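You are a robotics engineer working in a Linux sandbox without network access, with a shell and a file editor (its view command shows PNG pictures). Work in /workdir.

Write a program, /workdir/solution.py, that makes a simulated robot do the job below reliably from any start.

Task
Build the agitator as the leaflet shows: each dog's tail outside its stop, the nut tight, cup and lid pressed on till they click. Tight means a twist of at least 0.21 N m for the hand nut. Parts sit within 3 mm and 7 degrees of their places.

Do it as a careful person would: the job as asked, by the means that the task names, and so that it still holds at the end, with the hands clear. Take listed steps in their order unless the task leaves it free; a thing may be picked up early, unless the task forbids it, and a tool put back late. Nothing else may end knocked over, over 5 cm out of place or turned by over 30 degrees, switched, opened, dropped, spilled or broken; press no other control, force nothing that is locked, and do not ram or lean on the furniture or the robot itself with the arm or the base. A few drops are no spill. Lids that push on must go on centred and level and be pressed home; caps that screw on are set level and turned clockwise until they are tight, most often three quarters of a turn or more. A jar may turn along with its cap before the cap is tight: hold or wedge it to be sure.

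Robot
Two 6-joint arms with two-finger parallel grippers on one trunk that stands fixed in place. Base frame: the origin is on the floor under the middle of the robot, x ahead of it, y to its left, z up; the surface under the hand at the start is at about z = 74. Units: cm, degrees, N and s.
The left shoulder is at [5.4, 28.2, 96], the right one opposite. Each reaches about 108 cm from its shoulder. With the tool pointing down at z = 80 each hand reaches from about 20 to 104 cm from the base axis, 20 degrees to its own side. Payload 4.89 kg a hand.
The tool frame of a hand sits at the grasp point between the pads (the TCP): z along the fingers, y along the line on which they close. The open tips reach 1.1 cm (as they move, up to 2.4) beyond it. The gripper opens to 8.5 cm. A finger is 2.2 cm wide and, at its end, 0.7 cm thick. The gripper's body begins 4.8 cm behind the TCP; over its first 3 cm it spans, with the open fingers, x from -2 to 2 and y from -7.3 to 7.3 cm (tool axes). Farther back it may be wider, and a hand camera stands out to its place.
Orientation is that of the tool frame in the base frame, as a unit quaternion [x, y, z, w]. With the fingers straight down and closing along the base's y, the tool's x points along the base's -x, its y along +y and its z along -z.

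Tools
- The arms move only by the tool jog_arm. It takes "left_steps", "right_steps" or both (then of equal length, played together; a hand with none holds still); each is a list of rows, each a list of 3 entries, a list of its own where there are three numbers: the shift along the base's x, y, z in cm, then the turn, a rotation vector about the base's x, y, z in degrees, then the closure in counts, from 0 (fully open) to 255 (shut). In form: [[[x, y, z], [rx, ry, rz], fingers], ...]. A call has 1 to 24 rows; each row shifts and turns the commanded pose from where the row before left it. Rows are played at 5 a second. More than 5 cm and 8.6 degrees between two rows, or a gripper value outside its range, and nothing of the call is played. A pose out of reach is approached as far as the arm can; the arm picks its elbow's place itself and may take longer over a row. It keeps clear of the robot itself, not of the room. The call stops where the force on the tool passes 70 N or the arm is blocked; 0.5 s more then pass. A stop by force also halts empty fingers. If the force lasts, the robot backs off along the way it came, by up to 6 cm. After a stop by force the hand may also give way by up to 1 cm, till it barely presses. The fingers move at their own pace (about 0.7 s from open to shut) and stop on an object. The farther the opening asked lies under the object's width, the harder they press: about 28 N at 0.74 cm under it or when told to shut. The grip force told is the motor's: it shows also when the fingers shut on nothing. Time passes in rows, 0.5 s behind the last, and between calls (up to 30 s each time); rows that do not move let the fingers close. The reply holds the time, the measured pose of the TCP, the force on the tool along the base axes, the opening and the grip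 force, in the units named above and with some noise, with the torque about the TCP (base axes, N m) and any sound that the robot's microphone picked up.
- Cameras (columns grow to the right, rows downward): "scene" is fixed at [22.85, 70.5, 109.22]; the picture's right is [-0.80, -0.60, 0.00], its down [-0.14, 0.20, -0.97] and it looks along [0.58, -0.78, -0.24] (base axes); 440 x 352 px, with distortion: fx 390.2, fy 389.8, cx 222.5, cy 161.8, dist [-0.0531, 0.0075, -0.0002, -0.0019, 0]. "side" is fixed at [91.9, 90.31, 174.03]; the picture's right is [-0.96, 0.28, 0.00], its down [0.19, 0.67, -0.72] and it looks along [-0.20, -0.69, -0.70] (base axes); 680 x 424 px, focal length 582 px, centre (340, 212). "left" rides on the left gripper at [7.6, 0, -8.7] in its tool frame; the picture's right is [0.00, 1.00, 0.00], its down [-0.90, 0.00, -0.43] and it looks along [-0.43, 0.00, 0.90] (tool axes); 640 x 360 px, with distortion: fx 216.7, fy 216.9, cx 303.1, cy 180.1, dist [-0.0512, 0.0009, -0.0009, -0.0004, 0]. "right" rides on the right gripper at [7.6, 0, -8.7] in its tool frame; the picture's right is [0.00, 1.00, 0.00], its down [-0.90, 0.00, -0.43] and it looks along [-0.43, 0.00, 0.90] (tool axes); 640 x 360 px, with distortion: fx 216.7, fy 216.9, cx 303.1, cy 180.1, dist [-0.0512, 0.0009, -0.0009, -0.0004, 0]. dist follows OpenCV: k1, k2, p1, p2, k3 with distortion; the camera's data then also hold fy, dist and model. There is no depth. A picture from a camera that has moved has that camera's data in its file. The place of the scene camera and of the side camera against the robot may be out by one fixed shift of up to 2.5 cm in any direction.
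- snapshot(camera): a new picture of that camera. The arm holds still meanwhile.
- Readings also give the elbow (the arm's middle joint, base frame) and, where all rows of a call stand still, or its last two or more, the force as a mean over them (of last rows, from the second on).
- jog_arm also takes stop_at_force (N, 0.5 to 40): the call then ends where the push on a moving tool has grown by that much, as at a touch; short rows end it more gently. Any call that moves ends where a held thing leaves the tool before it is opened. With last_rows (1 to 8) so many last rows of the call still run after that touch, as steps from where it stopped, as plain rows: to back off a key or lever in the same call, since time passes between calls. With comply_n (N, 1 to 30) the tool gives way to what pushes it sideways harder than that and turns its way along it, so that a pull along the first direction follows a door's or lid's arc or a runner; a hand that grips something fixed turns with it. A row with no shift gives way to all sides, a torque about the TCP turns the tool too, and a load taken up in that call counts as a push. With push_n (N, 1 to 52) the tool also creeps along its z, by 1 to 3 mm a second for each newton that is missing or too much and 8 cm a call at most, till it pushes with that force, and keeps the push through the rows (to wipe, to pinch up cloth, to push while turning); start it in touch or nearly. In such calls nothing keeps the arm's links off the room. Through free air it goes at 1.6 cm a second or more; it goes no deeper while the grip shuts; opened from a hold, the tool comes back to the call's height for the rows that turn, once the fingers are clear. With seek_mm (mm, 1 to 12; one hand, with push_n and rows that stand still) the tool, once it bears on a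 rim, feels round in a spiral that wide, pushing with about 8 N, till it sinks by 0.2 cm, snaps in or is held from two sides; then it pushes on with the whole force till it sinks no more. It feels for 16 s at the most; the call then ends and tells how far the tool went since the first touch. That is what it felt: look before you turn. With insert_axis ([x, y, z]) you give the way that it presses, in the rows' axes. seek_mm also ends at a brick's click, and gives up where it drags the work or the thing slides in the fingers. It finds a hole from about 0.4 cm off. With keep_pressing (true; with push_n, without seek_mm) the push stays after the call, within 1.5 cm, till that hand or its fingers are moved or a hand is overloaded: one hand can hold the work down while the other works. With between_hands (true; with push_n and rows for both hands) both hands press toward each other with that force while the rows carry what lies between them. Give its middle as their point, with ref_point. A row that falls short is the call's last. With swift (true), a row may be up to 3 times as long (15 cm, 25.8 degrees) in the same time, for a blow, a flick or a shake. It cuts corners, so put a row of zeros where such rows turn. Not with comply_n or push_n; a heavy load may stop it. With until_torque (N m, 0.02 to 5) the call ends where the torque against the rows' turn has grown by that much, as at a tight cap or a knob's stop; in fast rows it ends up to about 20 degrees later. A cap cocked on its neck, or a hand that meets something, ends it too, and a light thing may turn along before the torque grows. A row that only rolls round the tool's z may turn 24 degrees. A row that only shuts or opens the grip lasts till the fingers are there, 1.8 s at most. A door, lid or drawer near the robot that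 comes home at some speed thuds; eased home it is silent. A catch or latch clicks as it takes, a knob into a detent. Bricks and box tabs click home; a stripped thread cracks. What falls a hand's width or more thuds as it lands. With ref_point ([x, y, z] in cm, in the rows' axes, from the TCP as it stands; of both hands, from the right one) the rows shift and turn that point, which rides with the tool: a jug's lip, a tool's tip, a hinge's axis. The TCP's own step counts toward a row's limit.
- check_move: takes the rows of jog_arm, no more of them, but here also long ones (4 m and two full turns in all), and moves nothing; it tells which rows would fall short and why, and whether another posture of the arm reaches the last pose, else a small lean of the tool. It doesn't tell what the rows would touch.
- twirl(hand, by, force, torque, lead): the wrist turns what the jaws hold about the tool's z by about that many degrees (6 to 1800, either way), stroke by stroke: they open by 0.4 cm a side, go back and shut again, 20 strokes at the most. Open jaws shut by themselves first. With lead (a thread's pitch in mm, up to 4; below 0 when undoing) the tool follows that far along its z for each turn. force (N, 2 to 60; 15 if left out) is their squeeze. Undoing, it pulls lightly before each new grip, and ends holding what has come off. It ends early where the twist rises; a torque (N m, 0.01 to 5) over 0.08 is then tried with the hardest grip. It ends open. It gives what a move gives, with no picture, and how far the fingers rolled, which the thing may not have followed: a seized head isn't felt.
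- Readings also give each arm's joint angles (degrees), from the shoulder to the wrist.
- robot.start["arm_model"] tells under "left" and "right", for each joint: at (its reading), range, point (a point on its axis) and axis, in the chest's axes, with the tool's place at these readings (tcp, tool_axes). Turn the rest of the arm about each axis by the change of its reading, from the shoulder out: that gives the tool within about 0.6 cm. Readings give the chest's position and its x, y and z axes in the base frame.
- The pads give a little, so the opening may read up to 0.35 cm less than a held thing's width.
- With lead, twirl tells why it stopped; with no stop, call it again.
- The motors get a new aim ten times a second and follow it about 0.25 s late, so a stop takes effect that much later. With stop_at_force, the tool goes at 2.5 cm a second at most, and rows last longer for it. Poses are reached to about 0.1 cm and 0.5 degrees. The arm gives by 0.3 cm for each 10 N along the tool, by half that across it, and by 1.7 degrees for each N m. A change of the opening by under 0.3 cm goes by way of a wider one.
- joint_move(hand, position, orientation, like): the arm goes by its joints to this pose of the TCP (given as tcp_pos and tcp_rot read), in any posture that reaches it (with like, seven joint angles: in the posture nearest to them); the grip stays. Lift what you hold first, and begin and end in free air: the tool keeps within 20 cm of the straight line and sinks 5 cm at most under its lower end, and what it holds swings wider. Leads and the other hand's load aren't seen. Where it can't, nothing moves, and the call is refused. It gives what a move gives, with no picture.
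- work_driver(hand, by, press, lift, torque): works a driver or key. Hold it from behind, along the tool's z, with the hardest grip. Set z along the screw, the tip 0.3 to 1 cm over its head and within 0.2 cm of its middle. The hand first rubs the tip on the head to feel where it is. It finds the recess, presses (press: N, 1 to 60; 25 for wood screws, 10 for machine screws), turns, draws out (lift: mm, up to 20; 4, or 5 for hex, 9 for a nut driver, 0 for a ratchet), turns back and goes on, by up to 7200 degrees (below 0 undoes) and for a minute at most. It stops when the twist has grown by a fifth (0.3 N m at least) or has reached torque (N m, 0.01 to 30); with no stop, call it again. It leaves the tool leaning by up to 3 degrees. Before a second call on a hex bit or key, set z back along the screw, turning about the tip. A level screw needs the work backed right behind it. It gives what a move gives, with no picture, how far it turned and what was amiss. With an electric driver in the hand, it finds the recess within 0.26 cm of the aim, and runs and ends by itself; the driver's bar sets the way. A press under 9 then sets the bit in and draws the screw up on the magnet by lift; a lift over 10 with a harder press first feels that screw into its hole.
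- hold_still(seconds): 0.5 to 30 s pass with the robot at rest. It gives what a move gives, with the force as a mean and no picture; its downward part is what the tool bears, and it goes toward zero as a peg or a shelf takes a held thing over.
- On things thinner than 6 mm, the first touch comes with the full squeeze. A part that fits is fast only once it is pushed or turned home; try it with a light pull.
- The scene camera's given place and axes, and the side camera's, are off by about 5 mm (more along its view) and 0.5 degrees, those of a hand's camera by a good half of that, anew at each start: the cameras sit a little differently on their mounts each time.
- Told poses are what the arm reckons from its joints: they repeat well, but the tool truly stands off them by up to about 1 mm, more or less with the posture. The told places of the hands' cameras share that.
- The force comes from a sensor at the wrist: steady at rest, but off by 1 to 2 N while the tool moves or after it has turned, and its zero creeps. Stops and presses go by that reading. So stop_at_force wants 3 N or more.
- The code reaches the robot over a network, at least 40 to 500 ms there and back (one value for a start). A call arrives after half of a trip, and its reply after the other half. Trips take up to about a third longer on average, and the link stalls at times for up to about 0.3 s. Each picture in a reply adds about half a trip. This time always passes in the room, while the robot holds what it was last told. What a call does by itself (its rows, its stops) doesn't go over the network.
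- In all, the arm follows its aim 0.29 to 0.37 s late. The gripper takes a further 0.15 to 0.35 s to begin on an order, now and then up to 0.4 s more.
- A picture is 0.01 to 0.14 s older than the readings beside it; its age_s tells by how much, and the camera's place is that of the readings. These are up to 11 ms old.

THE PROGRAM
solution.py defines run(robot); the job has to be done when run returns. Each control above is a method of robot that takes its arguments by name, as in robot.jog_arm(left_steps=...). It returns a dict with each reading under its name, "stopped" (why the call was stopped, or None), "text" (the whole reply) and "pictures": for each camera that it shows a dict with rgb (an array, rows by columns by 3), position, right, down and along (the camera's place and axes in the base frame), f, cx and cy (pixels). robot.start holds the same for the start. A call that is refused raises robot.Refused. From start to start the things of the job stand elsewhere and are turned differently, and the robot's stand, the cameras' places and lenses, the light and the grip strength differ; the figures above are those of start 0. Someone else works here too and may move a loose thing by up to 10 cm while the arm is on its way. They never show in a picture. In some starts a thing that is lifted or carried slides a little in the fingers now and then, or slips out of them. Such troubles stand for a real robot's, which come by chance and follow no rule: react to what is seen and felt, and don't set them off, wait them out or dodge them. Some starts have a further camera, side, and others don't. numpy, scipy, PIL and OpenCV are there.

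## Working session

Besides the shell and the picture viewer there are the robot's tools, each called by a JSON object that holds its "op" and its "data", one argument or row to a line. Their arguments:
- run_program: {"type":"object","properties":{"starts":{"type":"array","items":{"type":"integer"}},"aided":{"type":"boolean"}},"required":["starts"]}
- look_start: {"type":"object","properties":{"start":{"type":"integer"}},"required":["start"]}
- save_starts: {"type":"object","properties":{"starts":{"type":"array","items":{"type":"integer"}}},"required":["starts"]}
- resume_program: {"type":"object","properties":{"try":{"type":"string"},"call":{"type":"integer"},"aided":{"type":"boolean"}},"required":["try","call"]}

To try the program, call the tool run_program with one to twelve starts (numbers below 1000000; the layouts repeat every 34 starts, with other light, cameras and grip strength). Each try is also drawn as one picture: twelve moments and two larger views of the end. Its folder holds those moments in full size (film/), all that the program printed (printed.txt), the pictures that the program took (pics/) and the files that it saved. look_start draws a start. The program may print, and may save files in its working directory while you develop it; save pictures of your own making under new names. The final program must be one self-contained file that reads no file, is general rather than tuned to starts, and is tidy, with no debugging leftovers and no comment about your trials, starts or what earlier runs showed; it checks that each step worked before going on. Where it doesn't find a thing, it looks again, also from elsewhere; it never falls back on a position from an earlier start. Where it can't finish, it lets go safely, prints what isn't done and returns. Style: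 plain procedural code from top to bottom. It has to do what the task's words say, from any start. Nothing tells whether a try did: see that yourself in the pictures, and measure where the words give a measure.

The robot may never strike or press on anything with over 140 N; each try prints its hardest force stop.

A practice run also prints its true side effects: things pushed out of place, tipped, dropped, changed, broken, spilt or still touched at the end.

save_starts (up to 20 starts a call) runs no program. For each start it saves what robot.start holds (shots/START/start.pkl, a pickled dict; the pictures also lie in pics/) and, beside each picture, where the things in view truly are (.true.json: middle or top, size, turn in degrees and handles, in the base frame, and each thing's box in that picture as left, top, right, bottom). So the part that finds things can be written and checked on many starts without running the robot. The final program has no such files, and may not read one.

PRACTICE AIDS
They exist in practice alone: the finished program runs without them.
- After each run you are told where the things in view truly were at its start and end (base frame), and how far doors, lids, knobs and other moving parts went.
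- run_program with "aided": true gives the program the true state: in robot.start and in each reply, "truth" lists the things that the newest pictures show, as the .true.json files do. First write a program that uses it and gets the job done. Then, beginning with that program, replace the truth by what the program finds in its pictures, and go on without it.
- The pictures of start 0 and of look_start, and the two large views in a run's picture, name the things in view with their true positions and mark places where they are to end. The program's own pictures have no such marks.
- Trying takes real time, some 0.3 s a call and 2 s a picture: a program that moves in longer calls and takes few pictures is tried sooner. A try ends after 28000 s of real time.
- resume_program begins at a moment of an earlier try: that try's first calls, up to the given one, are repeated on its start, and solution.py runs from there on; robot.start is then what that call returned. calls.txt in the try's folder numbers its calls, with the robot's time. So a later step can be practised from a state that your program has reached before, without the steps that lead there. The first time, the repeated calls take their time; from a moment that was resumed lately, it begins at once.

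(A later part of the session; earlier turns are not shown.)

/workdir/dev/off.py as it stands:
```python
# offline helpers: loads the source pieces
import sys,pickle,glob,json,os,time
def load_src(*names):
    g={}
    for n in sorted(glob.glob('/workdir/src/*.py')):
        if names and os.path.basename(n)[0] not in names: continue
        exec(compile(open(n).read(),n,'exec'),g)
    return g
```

```bash
cd /workdir && cat src/e_find.py
```

```text
# ---------------------------------------------------------------- finding the things

# the round edges (radius, height) that give each kind away, in the order in which they are sought
RIMS = dict(base=[(11.18, 0.45)], cup=[(4.6, 8.45)], auger=[(4.38, 9.65), (1.73, 8.5)], lid=[(4.745, 0.88)],
            disc=[(3.69, 1.0), (1.25, 2.15)], cam=[(3.79, 0.4), (0.85, 1.4)], ring=[(2.88, 0.85), (1.81, 0.85)],
            rest=[(1.47, 0.75), (1.0, 0.75)], nut=[(1.39, 1.5), (1.39, 0.0)], dog=[(0.6, 1.8)])
# where the hands look from, about the base: ahead, aside, heading, lean
LOOKOUTS = ((-4, 14, 0, 0), (-8, 8, -10, 30), (-8, 22, -70, 20), (-6, 32, 20, -15), (-6, 22, 80, 15), (-12, 20, 140, 0))
CAMERA_PLAY = (0.4, 0.4, 0.4, 0.5, 0.5, 0.5)
CELL = 0.25
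NEARBY = level_grid(0.6, 0.06)


def level_map(centre, forward, ahead, aside):
    """The points of a level map; its columns run forward, its rows to the left."""
    x, y = np.meshgrid(np.arange(-ahead, ahead, CELL), np.arange(-aside, aside, CELL))
    return (centre + np.dstack([x, y, 0 * x]) @ turn_z(forward).T).astype(np.float32)


def from_above(view, points):
    pixels = project(view, points)
    return sample(view["image"], pixels), sample(view["free"], pixels)


def rim_map(views, points, kind, blur):
    """How well the views show the round edges of a kind at each place."""
    score = 0
    for radius, height in RIMS[kind]:
        grain, seen = 0, 0
        for view in views:
            image, free = from_above(view, points + height * UP)
            gx, gy = (cv2.Sobel(image, -1, *order, scale=0.125) for order in ((1, 0), (0, 1)))
            weight = free / ((gx * gx + gy * gy).sum(2) + 8 * view["noise"] ** 2)
            grain = grain + np.dstack([(gx * gx - gy * gy).sum(2), 2 * (gx * gy).sum(2)]) * weight[..., None]
            seen = seen + free
        count = int((radius + 3 * blur) / CELL) + 1
        x, y = np.mgrid[-count:count + 1, -count:count + 1][::-1] * CELL
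        band = np.exp(-0.5 * ((np.hypot(x, y) - radius) / blur) ** 2)
        band, angle = band / band.sum(), 2 * np.arctan2(y, x)
        match = sum(cv2.filter2D(grain[..., k], -1, band * wave(angle)) for k, wave in enumerate((np.cos, np.sin)))
        score = score + match / (cv2.filter2D(seen, -1, band) + 1.5)
    return score / len(RIMS[kind])


def colour_map(views, points):
    """The mean colour at each place, as a multiple of the board's."""
    board = level_map(state["middle"], state["forward"], 15, 40)[::4, ::4]
    total, seen = np.full(points.shape, 0.1), 0.1
    for view in views:
        plain, shown = from_above(view, board)
        if shown.sum() > 200:
            image, free = from_above(view, points)
            total += image / (np.median(plain[shown > 0.9], axis=0) + 2) * free[..., None]
            seen = seen + free[..., None]
    return (total / seen).astype(np.float32)


def peaks(score, points, count):
    best = (score == cv2.dilate(score, np.ones((7, 7)))) & (score > 0)
    return points[best][np.argsort(-score[best])[:count]]


def free_places(points, radius):
    """Where a part of this radius would not stand in a thing that is known."""
    free = np.ones(points.shape[:2], bool)
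    for thing in standing():
        x, y, _ = np.moveaxis((points - thing["pos"]) @ thing["rot"], 2, 0)
        if thing["kind"] == "leaflet":
            free &= (x < 0.5 - radius) | (abs(y) > 20.5 + radius)
        else:
            free &= np.hypot(x, y) > (0.6 if thing["kind"] == "dog" else radius_of(thing["kind"])) + radius - 0.4
    return free


def merit(views, group):
    """The share of a group's edges that the views show, all in all."""
    shares, counts = np.array([agreement(view, group) for view in views]).T
    return float(shares @ counts / (counts.sum() + 20))


def settle_on(views, group, slack, reaches=(3, 2, 1.5)):
    """Turns and shifts a group on the board until it suits the nearest views; returns its merit."""
    views = sorted(views, key=lambda view: np.linalg.norm(view["pos"] - group[0]["pos"]))[:8]
    period = dict(base=90, cam=90, dog=360).get(group[0]["kind"])
    if period:
        options, shifts = [], level_grid(slack, 0.15)
        for yaw in np.arange(-12, 12) * period / 24:
            score = scan(views, moved(group, np.array([0, 0, 0, 0, 0, yaw])), shifts)
            options.append((score.max(), *shifts[score.argmax(), :5], yaw))
        displace(group, np.array(max(options)[1:]))
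    fit(views, [group], (0.5, 0.5, 0, 0, 0, 5), reaches)
    return merit(views, group)


def find_base(views, points):
    """Moves the base, with what is built on it, to where the views show it; returns whether they do."""
    best, group = 0.25, assembly()
    for spot in peaks(rim_map(views, points, "base", 0.5), points, 3):
        trial = moved(group, np.array([*(spot - group[0]["pos"])[:2], 0, 0, 0, 0]))
        score = settle_on(views, trial, 0.3, (7, 5, 3, 2))
        if score > best:
            best = score
            for thing, found in zip(group, trial):
                thing.update(found)
    return best > 0.25


def find_strip(values, points, low, high, rim):
    """The place and yaw at which a box of the map stands out most over a wider box; and by how much."""
    cells, options = np.dstack(np.mgrid[-100:101, -100:101][::-1] * CELL), []
    for yaw in range(-16, 17):
        spots = cells @ turn_z(yaw)[:2, :2]
        strip = ((spots > low) & (spots < high)).all(2)
        border = ((spots > np.add(low, rim[:2])) & (spots < np.add(high, rim[2:]))).all(2) & ~strip
        contrast = cv2.filter2D(values, -1, strip / strip.sum() - border / border.sum())
        options.append((contrast.max(), state["forward"] + yaw, tuple(points.reshape(-1, 3)[contrast.argmax()])))
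    return max(options)


def find_leaflet(views, points):
    """The leaflet's foot shows as a long bright strip."""
    bright = np.where(free_places(points, 1.0), np.minimum(colour_map(views, points)[..., 0], 2.0), 1.0)
    _, yaw, spot = find_strip(bright, points, (0, -21), (3, 21), (-3, -3, 0, 3))
    leaflet = new_thing("leaflet", spot, yaw)
    fit(views, [[leaflet]], (1, 1, 0, 0, 0, 2), (8, 5, 3, 2))
    return leaflet


def find_wall(views):
    """A wall stands where the green bench ends on the right."""
    points = level_map(state["middle"] + turn_z(state["forward"]) @ [0, -60, -1], state["forward"], 35, 25)
    colour = colour_map(views, points)
    green = np.clip(2 * colour[..., 1] / (colour[..., 0] + colour[..., 2]) - 1, 0, 0.25)
    contrast, yaw, spot = find_strip(green, points, (-16, 0), (16, 3), (0, -3, 0, 0))
    if contrast > 0.08:
        note_wall(spot, yaw)


def find_parts(views, points):
    """Finds the parts that lie on the board, the large ones first; their colours sort out the small ones."""
    colour = cv2.GaussianBlur(colour_map(views, points + 1.2 * UP), (0, 0), 1.5)
    orange = (colour[..., 0] - colour[..., 2]) / (colour[..., 0] + colour[..., 2])
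    hints = dict(dog=orange - 0.15, rest=cv2.blur(orange, (11, 11)) > 0.04, nut=colour[..., 0] < 0.8)
    for kind in list(RIMS)[1:]:
        wanted = 4 if kind == "dog" else 1
        if len(standing(kind)) == wanted:
            continue
        score = hints.get(kind, 1) * free_places(points, RIMS[kind][0][0])
        if kind != "dog":
            score = score * rim_map(views, points, kind, 0.15)
        found = [new_thing(kind, spot) for spot in peaks(score, points, wanted + 3)]
        merits = [settle_on(views, [part], 0.75 if kind == "dog" else 0.15) for part in found]
        for k in np.argsort(merits)[::-1]:
            if merits[k] > (0.55 if kind == "rest" else 0.33) and len(standing(kind)) < wanted \
                    and all(flat_distance(found[k]["pos"], other["pos"]) > 1.1 for other in standing(kind)):
                state["things"].append(found[k])


def look_round(variation):
    """Pictures of the whole board, from other places for each variation."""
    views = []
    for own, side in zip(HANDS, (1, -1)):
        hand = own if own in state["hands"] else state["hands"][0]
        for k, (ahead, aside, heading, lean) in enumerate(LOOKOUTS):
            position = state["middle"] + turn_z(state["forward"]) @ [ahead, side * aside, 0]
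            position += min(variation, 2) * 3.0 * turn_z(137.5 * (variation + k))[:, 0]
            position[2] = travel_height(FLIP) + 0.5
            rotation = tool_rotation(outward(hand, position) + side * heading, lean)
            for _ in range(40):
                if spare_reach(hand, position, rotation) < 3:
                    position -= turn_z(outward(hand, position))[:, 0]
                elif not has_room(hand, position, rotation):
                    position += 0.05 * (state["middle"] - position) * [1, 1, 0]
            travel(hand, position, rotation)
            views.append(look(hand))
    return views


def calibrate(views, groups, lift=0.0):
    """Finds how each hand's camera sits on its mount, from things seen from several sides."""
    for reaches in ((7, 5, 3), (3, 2, 1.5)):
        for hand in state["hands"]:
            fit([view for view in views if view["hand"] == hand], groups, (0.4, 0.4, lift, 0, 0, 2), reaches, CAMERA_PLAY)


def locate_base():
    """Finds the base roughly: from where the hands are, or else by looking out from higher up."""
    views = [look(hand) for hand in HANDS]
    centre = np.mean([tool_pose(hand)[0] for hand in HANDS], axis=0)
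    centre[2], forward = state["board"], bearing(centre)
    base = new_thing("base", centre, forward)
    state["things"] = [base]
    points = level_map(centre + 15 * turn_z(forward)[:, 0], forward, 50, 80)
    for swing in (0, -25, 25, None):
        if find_base(views, points):
            state.update(middle=base["pos"].copy(), forward=bearing(base["pos"]))
            state["hands"] = [hand for hand in HANDS if can_serve(hand)]
            note_wall(base["pos"] - 54 * turn_z(state["forward"])[:, 1], state["forward"])
            if not state["hands"]:
                raise Trouble("the base is out of reach")
            return
        if swing is not None:
            views = []
            for hand in HANDS:
                position = state["arms"][hand]["root"] + 52 * turn_z(forward + swing)[:, 0]
                position[2] = state["board"] + 38
                move_freely(hand, [(position, tool_rotation(forward + swing, 10))])
                views.append(look(hand))
    raise Trouble("the base is not to be seen")


def can_serve(hand):
    return spare_reach(hand, state["middle"] + 28 * UP, tool_rotation(outward(hand, state["middle"]), 40)) > 1


def check_base(hand):
    """Looks whether the base still stands where it stood, and follows it if it has shifted a little."""
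    view, group = look(hand), assembly()
    displace(group, np.array([0, 0, state["board"] - group[0]["pos"][2], 0, 0, 0]))
    if follow(view, group, NEARBY, (0.5, 0.5, 0.1, 0, 0, 2)) < 0.25:
        raise Trouble("the base is not where it was")
    return view


def touch(height, radius):
    """Lowers shut fingers onto a round top over the base's middle; returns the hand and how high that top is."""
    hand, lean = upright_hand(the("base")["pos"] + max(height + 6, free_height() - state["board"] + 3) * UP, 0)
    rotation = tool_rotation(outward(hand, the("base")["pos"]), lean)
    offset = (height + min(radius, 1.1) * np.sin(np.radians(lean))) * UP - fingertip(0) * rotation[:, 2]
    state["closure"][hand] = 255
    travel(hand, the("base")["pos"] + offset + 3.5 * UP, rotation)
    check_base(hand)
    position = np.array([*the("base")["pos"][:2], state["board"]]) + offset
    settle(hand, position + 1.5 * UP, rotation, 0.1, 2)
    if not shift(hand, -3.0 * UP, 0.1, stop_at_force=4):
        raise Trouble("the fingers touched nothing over the base")
    return hand, height + tool_pose(hand)[0][2] - position[2]


def survey(variation):
    """Looks over the board and finds the base and all that is not built on it yet."""
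    state["things"] = assembly()
    views = look_round(variation)
    if not find_base(views, level_map(state["middle"], state["forward"], 35, 65)):
        raise Trouble("the base is not to be seen")
    base = the("base")
    if not state["measured"]:
        calibrate(views, [[base]], 1.0)
        state["board"] = state["middle"][2] = base["pos"][2]
        find_wall(views)
        seen_at = base["pos"].copy(), base["rot"].copy()
        hand, height = touch(STUD_TOP, 0.3)
        shift(hand, 3.0 * UP)
        state["board"] += height - STUD_TOP
        base["pos"], base["rot"] = seen_at
        base["pos"][2] = state["middle"][2] = state["board"]
        calibrate(views, [[base]])
    points = level_map(state["middle"], state["forward"], 35, 65)
    state["things"].append(find_leaflet(views, points))
    find_parts(views, points)
    if not state["measured"]:
        calibrate(views, [[thing] for thing in standing() if thing["kind"] != "leaflet"])
        state["measured"] = True
    return views
```

```bash
cd /workdir && cat src/f_steps.py src/g_run.py
```

```text
# ---------------------------------------------------------------- taking and placing a part

ON_BOARD = (0.5, 0.5, 0.02, 0, 0, 5)
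IN_HAND = (0.1, 0.1, 0.04, 1.0, 1.0, 2)


def pick(plan):
    part, hand, way, lean = plan["part"], plan["hand"], plan["way"], plan["lean"]
    kind = part["kind"]

    def grasp():
        heading = plan["pick"] if way[0] is None else yaw_of(part["rot"]) + way[0]
        return grasp_pose(kind, way, lean, part["pos"], heading)

    state["closure"][hand] = int((8.52 - way[3] - GRIPS[kind]["gap"]) / 0.0335)
    position, rotation = grasp()
    travel(hand, position + 6 * UP, rotation)
    views = [look(hand)]
    if follow(views[0], [part], NEARBY, ON_BOARD) < 0.3:
        raise Trouble(f"the {kind} is not where it was")
    position, rotation = grasp()
    move_freely(hand, [(position + 2.2 * UP, rotation)])
    views.append(look(hand))
    fit(views, [[part]], (0.5, 0.5, 0.1, 0, 0, 5), (2, 1.5))
    if agreement(views[1], [part])[0] < 0.25:
        raise Trouble(f"the {kind} is not where it was")
    position, rotation = grasp()
    settle(hand, position + 2.2 * UP, rotation, 0.07, 2)
    shift(hand, (position[2] - tool_pose(hand)[0][2]) * UP, 0.3, stop_at_force=6)
    if tool_pose(hand)[0][2] > position[2] + 0.3:
        raise Trouble(f"the fingers met something over the {kind}")
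    set_opening(hand, -1)
    if abs(opening(hand) - way[3]) > 0.3:
        raise Trouble(f"the fingers did not get the {kind}")
    now, axes = tool_pose(hand)
    part["pos"] += ((now - grasp()[0]) @ axes[:, 1]) * axes[:, 1]
    if way[0] is not None and way[0] % 90 == 0:
        part["rot"] = turn_z(yaw_of(axes @ FLIP) - way[0])
    part.update(grip=(now + (fingertip(way[3]) - 0.4) * axes[:, 2] - part["pos"]) @ part["rot"],
                width=way[3], home=(part["pos"].copy(), yaw_of(axes @ FLIP)))
    note_held(hand, part)
    state["gripped"] = state["held"][2:]
    shift(hand, 1.0 * UP, 0.5)
    watch_held(look(hand))


def watch_held(view):
    """Finds how the part lies in the fingers: near to how it was gripped, unless it has clearly slid."""
    hand, part = state["held"][:2]
    position, axes = tool_pose(hand)
    part["pos"], part["rot"] = position + axes @ state["gripped"][0], axes @ state["gripped"][1]
    slips = np.random.default_rng(0).normal(size=(2500, 6)) * (0.15, 0.03, 0.15, 1.0, 4.0, 3.0)
    seen = follow(view, [part], np.hstack([slips[:, :3] @ axes.T, slips[:, 3:] @ axes.T]), IN_HAND, 3, 0.08)
    note_held(hand, part)
    return seen


def pose_for(spot, yaw):
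    """The tool's pose that stands the held part upright at a spot."""
    _, _, offset, rotation = state["held"]
    axes = turn_z(yaw) @ rotation.T
    return spot - axes @ offset, axes


def carry(spot, heading):
    """Takes the held part to a spot, upright and with the tool at a heading."""
    hand, part = state["held"][:2]
    travel(hand, *pose_for(spot, yaw_of(part["rot"]) + heading - yaw_of(tool_pose(hand)[1] @ FLIP)))


def let_go(hand):
    state["held"] = None
    set_opening(hand, opening(hand) + LET_GO)


def set_down(spot, heading):
    hand, part = state["held"][:2]
    carry(spot + 2 * UP, heading)
    shift(hand, -2.5 * UP, 0.15, stop_at_force=4)
    let_go(hand)
    part.update(pos=np.array([*part["pos"][:2], spot[2]]), rot=turn_z(yaw_of(part["rot"])), place="table")


def aim(part, pin, height, aside=(0, 0, 0)):
    spot, yaw = target_of(part["kind"], pin, height)
    now = yaw_of(part["rot"])
    return pose_for(spot + aside, now if yaw is None else now + wrap(yaw - now, 360 if part["kind"] == "dog" else 90))


def check_both(hand, part):
    view = check_base(hand)
    if part["kind"] == "dog":
        fit([view], [[the("cam")]], (0.05, 0.05, 0.03, 0, 0, 2), (2, 1.5, 1.5))
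    watch_held(view)


def height_of(part):
    return part["pos"][2] - the("base")["pos"][2]


def lower(hand, part, height, stride, force):
    return shift(hand, (height - height_of(part)) * UP, stride, stop_at_force=force)


def bring(plan):
    """Carries the held part over its seat."""
    part, hand, pin, kind = plan["part"], plan["hand"], plan["target"], plan["part"]["kind"]
    carry(target_of(kind, pin, max(ENTRY[kind], STUD_TOP) + 1.5)[0], plan["put"])
    check_both(hand, part)
    move_freely(hand, [aim(part, pin, height_of(part))], 1.0)
    if lower(hand, part, ENTRY[kind] + 0.5, 0.5, 6):
        raise Trouble(f"the {kind} met something on its way down")


def insert(plan):
    """Lowers the held part into its seat; where it stands on the edge, it tries again a little aside."""
    part, hand, pin, kind = plan["part"], plan["hand"], plan["target"], plan["part"]["kind"]
    depth = min(0.6, ENTRY[kind] - RELEASE[kind] - 0.1)
    for attempt in range(14):
        if attempt % 3 == 0:
            check_both(hand, part)
        aside = 0.05 * np.sqrt(max(0, attempt - 1)) * turn_z(137.5 * attempt)[:, 0]
        settle(hand, *aim(part, pin, ENTRY[kind] + 0.4, aside), 0.04 if kind == "dog" else 0.06)
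        if not lower(hand, part, ENTRY[kind] - depth, 0.1, 4) or height_of(part) < ENTRY[kind] - 0.6 * depth:
            break
        shift(hand, (ENTRY[kind] + 0.4 - height_of(part)) * UP)
    else:
        raise Trouble(f"the {kind} does not go on")
    check_base(hand)
    for _ in range(3):
        if height_of(part) > RELEASE[kind] + 0.7:
            lower(hand, part, RELEASE[kind] + 0.5, 0.4, 4)
    lower(hand, part, RELEASE[kind] - (0 if kind == "ring" else 0.5), 0.1, 4)


def put_in_seat(part, pin):
    """Notes a part as lying in its seat; the nut lies higher until it is screwed down."""
    kind = part["kind"]
    spot, yaw = target_of(kind, pin, RELEASE[kind] if kind == "nut" else SEAT[kind])
    part.update(pos=spot, rot=turn_z(yaw or 0.0), place="built")


def is_seated(views, part):
    """Whether the views show a part where it has been noted."""
    trial = dict(part)
    fit(views, [[trial]], (0.15, 0.15, 0.1, 0, 0, 5))
    return merit(views, [trial]) > 0.3 and np.linalg.norm(trial["pos"] - part["pos"]) < 0.3 \
        and abs(wrap(yaw_of(trial["rot"]) - yaw_of(part["rot"]))) < (6 if part["kind"] in ("cam", "dog") else 180)


def mount(kind):
    """Takes one part of a kind from the board to its seat."""
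    parts, seats = [part for part in standing(kind) if part["place"] == "table"], free_seats(kind)
    if not parts:
        raise Trouble(f"no {kind} is to be seen on the board")
    plan = plan_mounting(parts, seats)
    relay = plan_relay(plan["part"] if plan else parts[0], seats) if not plan or plan["cost"] > 50 else None
    if relay and (not plan or relay["cost"] < plan["cost"]):
        pick(relay)
        set_down(relay["spot"], relay["put"])
        plan = plan_mounting(parts, seats)
    if not plan:
        raise Trouble(f"the {kind} is out of reach")
    part, hand = plan["part"], plan["hand"]
    pick(plan)
    bring(plan)
    insert(plan)
    let_go(hand)
    shift(hand, 5 * UP)
    view = check_base(hand)
    put_in_seat(part, plan["target"])
    if not is_seated([view], part):
        part["place"] = "table"
        raise Trouble(f"the {kind} does not show in its seat")


# ---------------------------------------------------------------- tightening and pressing

SWING, NUT_GRIP, NUT_HEIGHT = 50, GRIPS["nut"]["ways"][0], 1.5


def stroke(hand, lean, angle, pace, limit):
    """Turns the nut clockwise once, pressing the base onto the board; returns the twist that it took (N m)."""
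    spot = target_of("nut", 0, SEAT["nut"] + 0.1)[0]
    position, rotation = grasp_pose("nut", NUT_GRIP, lean, spot, outward(hand, spot) + angle / 2)
    move_freely(hand, [(position + 0.3 * UP, rotation)])
    settle(hand, position, rotation, 0.08, 2)
    set_opening(hand, -1)
    if abs(opening(hand) - NUT_GRIP[3]) > 0.3:
        raise Trouble("the fingers did not get the nut")
    stopped = play(hand, [(np.zeros(3), -pace * UP)] * int(angle / pace), push_n=6, until_torque=limit,
                   ref_point=(spot + 0.8 * UP - position).tolist())
    loaded = state["reading"][hand + "_ft_torque"][2]
    set_opening(hand, NUT_GRIP[3] + 0.8)
    return limit if stopped else loaded - state["reading"][hand + "_ft_torque"][2]


def tighten():
    """Runs the nut down in long strokes and tightens it in short, slow ones."""
    spot = target_of("nut", 0, SEAT["nut"])[0]
    hand, lean = upright_hand(spot + 6 * UP, SWING)
    state["closure"][hand] = int((8.52 - NUT_GRIP[3] - 1.4) / 0.0335)
    position, rotation = grasp_pose("nut", NUT_GRIP, lean, spot, outward(hand, spot) + SWING)
    travel(hand, position + 4 * UP, rotation)
    check_base(hand)
    position += (the("base")["pos"] - spot) * [1, 1, 0]
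    settle(hand, position + 3 * UP, rotation, 0.08, 2)
    if shift(hand, -2.7 * UP, 0.3, stop_at_force=5):
        raise Trouble("the fingers met something over the nut")
    twist, tight = 0.0, 0
    for _ in range(60):
        if twist < 0.12 and not tight:
            twist = stroke(hand, lean, 2 * SWING, 7.2, 0.25)
        else:
            twist = stroke(hand, lean, 30, 2, 0.4)
            tight += twist > 0.23
        if tight == 3:
            break
    shift(hand, 5 * UP)
    the("nut")["pos"][2] = the("base")["pos"][2] + SEAT["nut"]
    if tight < 3:
        raise Trouble("the nut does not get tight")
    hand, height = touch(SEAT["nut"] + NUT_HEIGHT, 1.3)
    shift(hand, 3 * UP)
    if height > SEAT["nut"] + NUT_HEIGHT + 0.3:
        raise Trouble("the nut is stiff but not down")


def press_home(kind, height):
    """Presses on the middle of the cup or the lid, a little harder each time, until it clicks."""
    if "snap" in state["heard"]:
        return
    hand, _ = touch(SEAT[kind] + height, 1.3)
    for _ in range(12):
        if "snap" not in state["heard"]:
            shift(hand, -0.3 * UP)
    shift(hand, 6 * UP, 1.0)
    if "snap" not in state["heard"]:
        raise Trouble(f"the {kind} does not click")


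# ---------------------------------------------------------------- the job

STEPS = [("ring", 1), ("auger", 1), ("cam", 1), ("dog", 1), ("dog", 2), ("dog", 3), ("dog", 4),
         ("disc", 1), ("nut", 1), ("cup", 1), ("lid", 1)]


def count_built(kind):
    return sum(thing["kind"] == kind for thing in assembly())


def free_hand():
    """Stands a held part back where it was taken, or else just loosens the fingers."""
    hand = state["busy"]
    if state["held"]:
        part = state["held"][1]
        if not shift(hand, max(0.1, free_height() - part["pos"][2]) * UP, 0.4, stop_at_force=4):
            set_down(*part["home"])
            return
    if hand:
        let_go(hand)


def look_again(kind, variation):
    """Surveys the board anew; a part that is not on it any more may lie in its seat."""
    views = survey(variation)
    for pin in free_seats(kind):
        if len(standing(kind)) < (4 if kind == "dog" else 1):
            part = new_thing(kind, state["middle"])
            put_in_seat(part, pin)
            if is_seated(views, part):
                state["things"].append(part)


def do_step(kind, count):
    state["heard"] = ""
    for attempt in range(7):
        try:
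            if not state["hands"]:
                locate_base()
                for hand in HANDS:
                    park(hand)
            if attempt or not state["measured"]:
                free_hand()
                look_again(kind, attempt)
            if count_built(kind) < count:
                mount(kind)
            if kind == "nut":
                tighten()
            if kind in ("cup", "lid"):
                press_home(kind, 5.4 if kind == "cup" else 2.3)
            return True
        except Trouble as trouble:
            print(f"{kind}: {trouble}")
    return False


def run(robot):
    state.update(robot=robot, reading=robot.start, heard="", held=None, busy=None, hands=[], things=[], balls={},
                 measured=False, board=75.0, closure={hand: 0 for hand in HANDS},
                 camera_error={hand: np.zeros(6) for hand in HANDS},
                 arms={hand: read_arm(robot.start, hand) for hand in HANDS})
    left = list(itertools.dropwhile(lambda step: do_step(*step), STEPS))
    for finish in (free_hand, lambda: state["busy"] and park(state["busy"])):
        try:
            finish()
        except Trouble as trouble:
            print(f"clearing the hands: {trouble}")
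    print("Not done: " + ", ".join(kind for kind, _ in left) if left else "The agitator is built.")
```

```bash
cd /workdir; cat dev/build.py dev/dbg.py dev/r.py dev/vl.py dev/draw.py
```

```text
# build.py [main.py [checkpoint.pkl]] : without arguments the clean program
import sys,glob,base64,zlib,pickle
s=''.join(open(f).read() for f in sorted(glob.glob('/workdir/src/*.py')))
if len(sys.argv)>1:
    s+='\n\n'+open('/workdir/dev/draw.py').read()+open('/workdir/dev/dbg.py').read()
    if len(sys.argv)>2:
        b=open(sys.argv[2],'rb').read(); s+=f'\nBLOB={base64.b64encode(zlib.compress(b))!r}\n'; print('resume at call',pickle.loads(b)['call'])
    s+=open(sys.argv[1]).read()
open('/workdir/solution.py','w').write(s); compile(s,'solution.py','exec'); print(len(s.splitlines()),'lines')


# ================= practice hooks (never part of the final program)
import pickle, time, base64, zlib
LOG=open('log.txt','w'); D=dict(n=0,pic=0,truth=None,t0=time.time(),ims=[])
def log(*a):
    t=state.get('reading',{}).get('time_s',0)
    LOG.write(f"[{D['n']:3d} {t:6.1f}] "+' '.join(str(np.round(x,2).tolist()) if isinstance(x,(np.ndarray,float,np.floating)) else str(x) for x in a)+'\n'); LOG.flush()
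def say(*a):
    log(*a); print(D['n'],*[np.round(x,2).tolist() if isinstance(x,(np.ndarray,float,np.floating)) else x for x in a])
class Proxy:
    def __init__(s,r): s.r=r; s.start=r.start; s.Refused=r.Refused
    def __getattr__(s,name):
        def f(**k):
            r=getattr(s.r,name)(**k); D['n']+=1; D['sound']=D.get('sound',[])+([r['heard']] if r.get('heard') else [])
            if r.get('truth'): D['truth']=r['truth']
            h=k.get('hand') or ('left' if 'left_steps' in k else 'right' if 'right_steps' in k else None)
            if h and h+'_tcp_pos' in r:
                rows=k.get(h+'_steps'); opts={a:b for a,b in k.items() if not a.endswith('steps')}
                d=np.sum([x[0] for x in rows],0) if rows else ''; a=np.sum([x[1] for x in rows],0) if rows else ''
                extra={a:b for a,b in r.items() if not a.startswith(('left','right','chest','time_s','stopped','text','pictures','truth'))}
                state['reading']=r
                log('  ',name,h[0],len(rows or []),d,np.round(a,1) if rows else '',rows[-1][2] if rows else '',opts or '','->',r[h+'_tcp_pos'],'F',r[h+'_wrist_force'],'T',r[h+'_ft_torque'],'w',r[h+'_gripper_width'],r[h+'_gripper_force'],('STOP '+r['stopped']) if r['stopped'] else '',extra or '')
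                if name!='jog_arm' or 'seek_mm' in k: log(r['text'])
            return r
        return f
def true_pose(t):
    c=[from_truth(x) for x in D['truth'] or [] if NAMES.get(x['name'])==t['kind']]
    if not c: return None
    return min(c,key=lambda x:np.linalg.norm(x['pos']-t['pos']))
def vs_truth(t):
    x=true_pose(t)
    return '' if x is None else f" err {np.round(t['pos']-x['pos'],2).tolist()} {wrap(yaw_of(t['rot'])-yaw_of(x['rot']),360 if t['kind']=='dog' else 90):.1f} tilt {x['tilt']}"
_look=look
def look(hand):
    v=_look(hand); D['pic']+=1; v['id']=f"{D['pic']:03d}"
    keep={k:state[k] for k in('things','camera_error','board','held','gripped','middle','forward','hands') if k in state}
    pickle.dump(dict(pic=v['lens'],hand=hand,tool=v['tool'],width=v['width'],state=keep,truth=D['truth'],call=D['n']),open(f"v{v['id']}.pkl",'wb'))
    log('look',v['id'],hand,'noise',v['noise'],'mount',(v['pos']-v['tool'][0])@v['tool'][1])
    return v
def report(views,groups,before):
    for g,(p,r) in zip(groups,before):
        t=g[0]; log('fit',views[-1].get('id'),t['kind'],t['place'],'by',t['pos']-p,np.round(turn_vector(t['rot']@r.T),1),'at',t['pos'],np.round(turn_vector(t['rot']@turn_z(-yaw_of(t['rot'])))[:2],1),round(yaw_of(t['rot']),1),'agree',np.array(agreement(views[-1],g)),vs_truth(t))
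    v=views[-1]; v.setdefault('groups',[]); v['groups']+=[g for g in groups if not any(g[0] is x[0] for x in v['groups'])]
    if 'id' in v: cv2.imwrite(f"o{v['id']}.jpg",draw_view(v,v['groups'],sc=2,text=v['id']),[1,90])
_fit=fit; _follow=follow
def fit(views,groups,freedom,*a,**k):
    before=[(g[0]['pos'].copy(),g[0]['rot'].copy()) for g in groups]; _fit(views,groups,freedom,*a,**k)
    if not D.get('quiet'): report(views,groups,before)
def follow(view,group,*a,**k):
    before=[(group[0]['pos'].copy(),group[0]['rot'].copy())]; q=D.get('quiet'); D['quiet']=1; r=_follow(view,group,*a,**k); D['quiet']=q
    if not q: report([view],[group],before)
    return r
def checkpoint(tag):
    keep={k:v for k,v in state.items() if k not in('robot','balls','views')}
    pickle.dump(dict(state=keep,call=D['n'],step=D.get('step')),open(f'ck_{tag}.pkl','wb')); log('CHECKPOINT',tag)
def restore(robot,blob):
    c=pickle.loads(zlib.decompress(base64.b64decode(blob))); state.update(c['state']); D['n']=c['call']; D['step']=c.get('step')
    state.update(robot=Proxy(robot),balls={})
    state['reading']=robot.start if 'left_tcp_pos' in robot.start else state['reading']; D['truth']=robot.start.get('truth')
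    for i,t in enumerate(state['things']): t.setdefault('name',100+i)

def wrapf(name,before=None,after=None):
    f=globals()[name]
    def g(*a,**k):
        if before: before(*a,**k)
        r=f(*a,**k)
        if after: after(r,*a,**k)
        return r
    globals()[name]=g
def quiet(name):
    f=globals()[name]
    def g(*a,**k):
        q=D.get('quiet'); D['quiet']=1
        try: return f(*a,**k)
        finally: D['quiet']=q
    globals()[name]=g
for n in ('find_base','calibrate','find_leaflet','find_parts'): quiet(n)
def brief(p): return f"{p['hand'][0]}{p['lean']}{'p' if p['way'][2] and p['way'][3]>2 else ''}/{p['cost']:.0f}{'R' if 'spot' in p else ''}"
D['line']=[]
def note(x): D['line'].append(x); log('NOTE',x)
def flush():
    if D['line']: print(' '.join(D['line'])); D['line']=[]
_print=print
def print(*a):
    log('PRINT',*a); _print(*a)
wrapf('do_step',lambda kind,count:(D.update(step=STEPS.index((kind,count))),checkpoint(kind+str(count)),note(f"| {D['n']}:{kind}")))
wrapf('pick',lambda p:(log('PLAN',{a:b for a,b in p.items() if a!='part'}),note(brief(p))),lambda r,p:D.update(grip=state['reading'][p['hand']+'_gripper_force'],low=0))
wrapf('lower',lambda h,p,z,*a:D.update(low=D.get('low',0)+(0<ENTRY[p['kind']]-z<.61 and z>RELEASE[p['kind']])))
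wrapf('insert',None,lambda r,p:note(f"x{D['low']} {height_of(p['part'])-RELEASE[p['part']['kind']]:+.2f}"))
wrapf('is_seated',None,lambda r,views,part:(log('SEATED',r,part['kind'],'merit',merit(views,[part]),vs_truth(part)),note(f"m{merit(views,[part]):.2f}")))
wrapf('stroke',None,lambda r,h,lean,angle,*a:(log('STROKE',h,lean,angle,r),D.setdefault('tw',[]).append((angle,r))))
wrapf('tighten',None,lambda r:note(f"grip {D.get('grip')} strokes {len(D['tw'])} "+','.join(f'{t:.2f}' for a,t in D['tw'] if a<50)))
wrapf('touch',None,lambda r,h,rad:note(f't{r[1]-h:+.2f}'))
wrapf('survey',lambda v:note(f"S{v}@{D['n']}"),lambda r,v:[log('FOUND',t['kind'],t['place'],t['pos'],round(yaw_of(t['rot']),1),'merit',merit(r,[t])) for t in state['things']]+[log('board',state['board'],'cam',*state['camera_error'].values(),'wall',*state['wall'])])
_run=run
def run(robot):
    D['truth']=robot.start.get('truth')
    try:
        if 'BLOB' in globals():
            restore(robot,BLOB); resumed()
        else: _run(Proxy(robot))
    finally:
        note(f"| end {D['n']} {state['reading']['time_s']:.0f}s {D.get('sound')}"); flush()

def resumed():
    left=list(itertools.dropwhile(lambda step: do_step(*step), STEPS[D['step']:D['step']+int(globals().get('COUNT',99))]))
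    free_hand(); park(state['busy']); print('left',left)
# loads saved views for offline work
import sys; sys.path.insert(0,'/workdir/dev')
from off import *
G=load_src(); exec(open('/workdir/dev/draw.py').read(),G); globals().update(G)
def VL(run,i,setstate=True):
    d=pickle.load(open(glob.glob(f'/workdir/runs/{run:03d}_*')[0]+f'/v{i:03d}.pkl','rb'))
    if setstate:
        state.update(d['state'])
        for k,t in enumerate(state['things']): t.setdefault('name',100+k)
    h=d['hand']; state['reading']={h+'_tcp_pos':d['tool'][0],h+'_tcp_rot':Rotation.from_matrix(d['tool'][1]).as_quat(),h+'_gripper_width':d['width']}
    v=make_view(d['pic'],h); v['truth']=d['truth']; v['id']=f'{run}/{i}'; return v
def desc(t): return f"{t['kind']} {t['pos'].round(2)} tilt {turn_vector(t['rot']@turn_z(-yaw_of(t['rot'])))[:2].round(1)} yaw {yaw_of(t['rot']):.1f}"
def draw_view(view,groups,half=None,sc=3,mask=True,text=''):
    img=view['lens']['rgb'][:,:,::-1].astype(np.float32)
    us=[project(view,visible_edges(view,g)[0]) for g in groups]
    allu=np.vstack(us+[np.zeros((0,2))])
    x0,y0,w,h=0,0,640,360
    if half and len(allu):
        c=(allu.max(0)+allu.min(0))/2; x0=int(np.clip(c[0]-half,0,640-2*half)); y0=int(np.clip(c[1]-half,0,360-2*half)); w=h=2*half
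    elif half: w=h=2*half
    img=img[y0:y0+h,x0:x0+w]; img=(255*np.clip(img/np.percentile(img,99.5),0,1)**.7).astype(np.uint8)
    img=cv2.resize(img,None,fx=sc,fy=sc,interpolation=cv2.INTER_CUBIC)
    if mask:
        m=cv2.resize(view['free'][y0:y0+h,x0:x0+w].astype(np.uint8),None,fx=sc,fy=sc,interpolation=cv2.INTER_NEAREST)
        cv2.drawContours(img,cv2.findContours(m,cv2.RETR_LIST,cv2.CHAIN_APPROX_SIMPLE)[0],-1,(0,160,160),1)
    for k,u in enumerate(us):
        for a in (u-[x0,y0]+.5)*sc-.5: cv2.circle(img,(int(round(a[0])),int(round(a[1]))),1,[(0,0,255),(0,255,0),(255,0,255)][k%3],-1)
    cv2.putText(img,text,(3,14),0,0.5,(0,255,255),1)
    return img
def tile(ims,cols,out):
    ims=list(ims)
    while len(ims)%cols: ims.append(ims[0]*0)
    cv2.imwrite(out,np.vstack([np.hstack(ims[r:r+cols]) for r in range(0,len(ims),cols)]))
NAMES={'agitator base':'base','thrust ring':'ring','auger':'auger','dog cam':'cam','drive dog':'dog','retainer disc':'disc','hand nut':'nut','softener cup':'cup','cup lid':'lid','leaflet':'leaflet'}
def from_truth(t):
    k=NAMES.get(t['name'])
    if not k: return None
    p=np.array([*t['centre'][:2],t['foot_top_z'][0]]); y=t['yaw']
    if k=='dog': p=p+turn_z(y)@[-.17,-.57,0]; y+=67
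    if k=='leaflet': y+=90; p=p+turn_z(y)@[-9.65,0,0]
    return dict(new_thing(k,p,y),tilt=t['tilt'])
```

View /workdir/start0/pics/000_side.png

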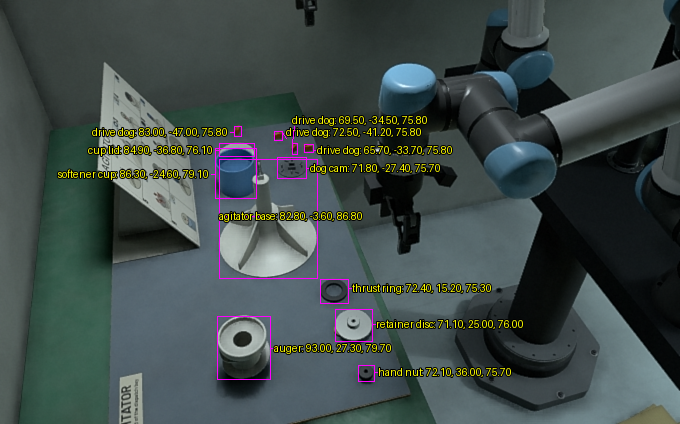

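```bash
cd /workdir && ls runs/ && ls runs/019_start32 | head -80 && cat crop.py mont.py dev/off.py dev/sv.py
```

```text
002_start1
004_start0
005_start0
006_start0
007_start0
008_start3
009_start0
010_start0
011_start0
012_start0
013_start0
014_start0
015_start0
016_start0
017_start0
018_start1
018_start14
018_start18
018_start19
018_start22
018_start24
018_start27
018_start32
018_start5
018_start9
019_start1
019_start14
019_start18
019_start19
019_start24
019_start32
019_start5
019_start8
calls.txt
ck_auger1.pkl
ck_cam1.pkl
ck_ring1.pkl
film
film.png
log.txt
o015.jpg
o016.jpg
o017.jpg
o018.jpg
o019.jpg
o020.jpg
o021.jpg
o022.jpg
o023.jpg
o024.jpg
o025.jpg
o038.jpg
o039.jpg
o040.jpg
o041.jpg
o042.jpg
o043.jpg
o044.jpg
o045.jpg
o046.jpg
o059.jpg
o060.jpg
o073.jpg
o074.jpg
o087.jpg
o088.jpg
o101.jpg
o102.jpg
o115.jpg
o116.jpg
o129.jpg
o130.jpg
pics
printed.txt
solution.py
v001.pkl
v002.pkl
v003.pkl
v004.pkl
v005.pkl
v006.pkl
v007.pkl
v008.pkl
v009.pkl
v010.pkl
v011.pkl
v012.pkl
v013.pkl
v014.pkl
v015.pkl
v016.pkl
v017.pkl
v018.pkl
v019.pkl
v020.pkl
v021.pkl
v022.pkl
v023.pkl
v024.pkl
v025.pkl
v026.pkl
v027.pkl
v028.pkl
v029.pkl
v030.pkl
v031.pkl
v032.pkl
v033.pkl
v034.pkl
v035.pkl
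v036.pkl
v037.pkl
v038.pkl
import sys,cv2,numpy as np
# crop.py out cols scale x0 y0 w h files...
out=sys.argv[1]; cols=int(sys.argv[2]); sc=float(sys.argv[3]); x0,y0,w,h=map(int,sys.argv[4:8]); files=sys.argv[8:]
ims=[]
for f in files:
    i=cv2.imread(f)[y0:y0+h,x0:x0+w].astype(np.float32)
    i=255*np.clip(i/np.percentile(i,99.7),0,1)**0.7
    i=cv2.resize(i.astype(np.uint8),None,fx=sc,fy=sc,interpolation=cv2.INTER_CUBIC)
    cv2.putText(i,f.split('/')[-1],(3,14),0,0.5,(0,255,255),1); ims.append(i)
while len(ims)%cols: ims.append(np.zeros_like(ims[0]))
cv2.imwrite(out,np.vstack([np.hstack(ims[r:r+cols]) for r in range(0,len(ims),cols)]))
import sys,cv2,numpy as np
def mont(files,out,cols,scale=1.0):
    ims=[cv2.imread(f) for f in files]
    h=max(i.shape[0] for i in ims); w=max(i.shape[1] for i in ims)
    rows=(len(ims)+cols-1)//cols
    M=np.zeros((rows*h,cols*w,3),np.uint8)
    for k,i in enumerate(ims):
        r,c=divmod(k,cols); M[r*h:r*h+i.shape[0],c*w:c*w+i.shape[1]]=i
        cv2.putText(M,files[k][-28:],(c*w+3,r*h+12),0,0.4,(0,255,255),1)
    if scale!=1: M=cv2.resize(M,None,fx=scale,fy=scale,interpolation=cv2.INTER_CUBIC if scale>1 else cv2.INTER_AREA)
    cv2.imwrite(out,M)
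if __name__=='__main__':
    mont(sys.argv[4:],sys.argv[1],int(sys.argv[2]),float(sys.argv[3]))
# offline helpers: loads the source pieces
import sys,pickle,glob,json,os,time
def load_src(*names):
    g={}
    for n in sorted(glob.glob('/workdir/src/*.py')):
        if names and os.path.basename(n)[0] not in names: continue
        exec(compile(open(n).read(),n,'exec'),g)
    return g
from vl import *
def SV(d,n=12):
    ck=pickle.load(open(d+'/ck_located.pkl','rb'))['state']; state.clear(); state.update(ck); state['balls']={}
    views=[]
    for i in range(1,n+1):
        x=pickle.load(open(d+f'/v{i:03d}.pkl','rb')); h=x['hand']
        state['reading']={h+'_tcp_pos':x['tool'][0],h+'_tcp_rot':Rotation.from_matrix(x['tool'][1]).as_quat(),h+'_gripper_width':x['width']}
        v=make_view(x['pic'],h); v['truth']=x['truth']; views.append(v)
    T={}
    for v in views:
        for t in v['truth']: T[(t['name'],tuple(t['centre']))]=t
    return views,[x for x in map(from_truth,T.values()) if x]
```

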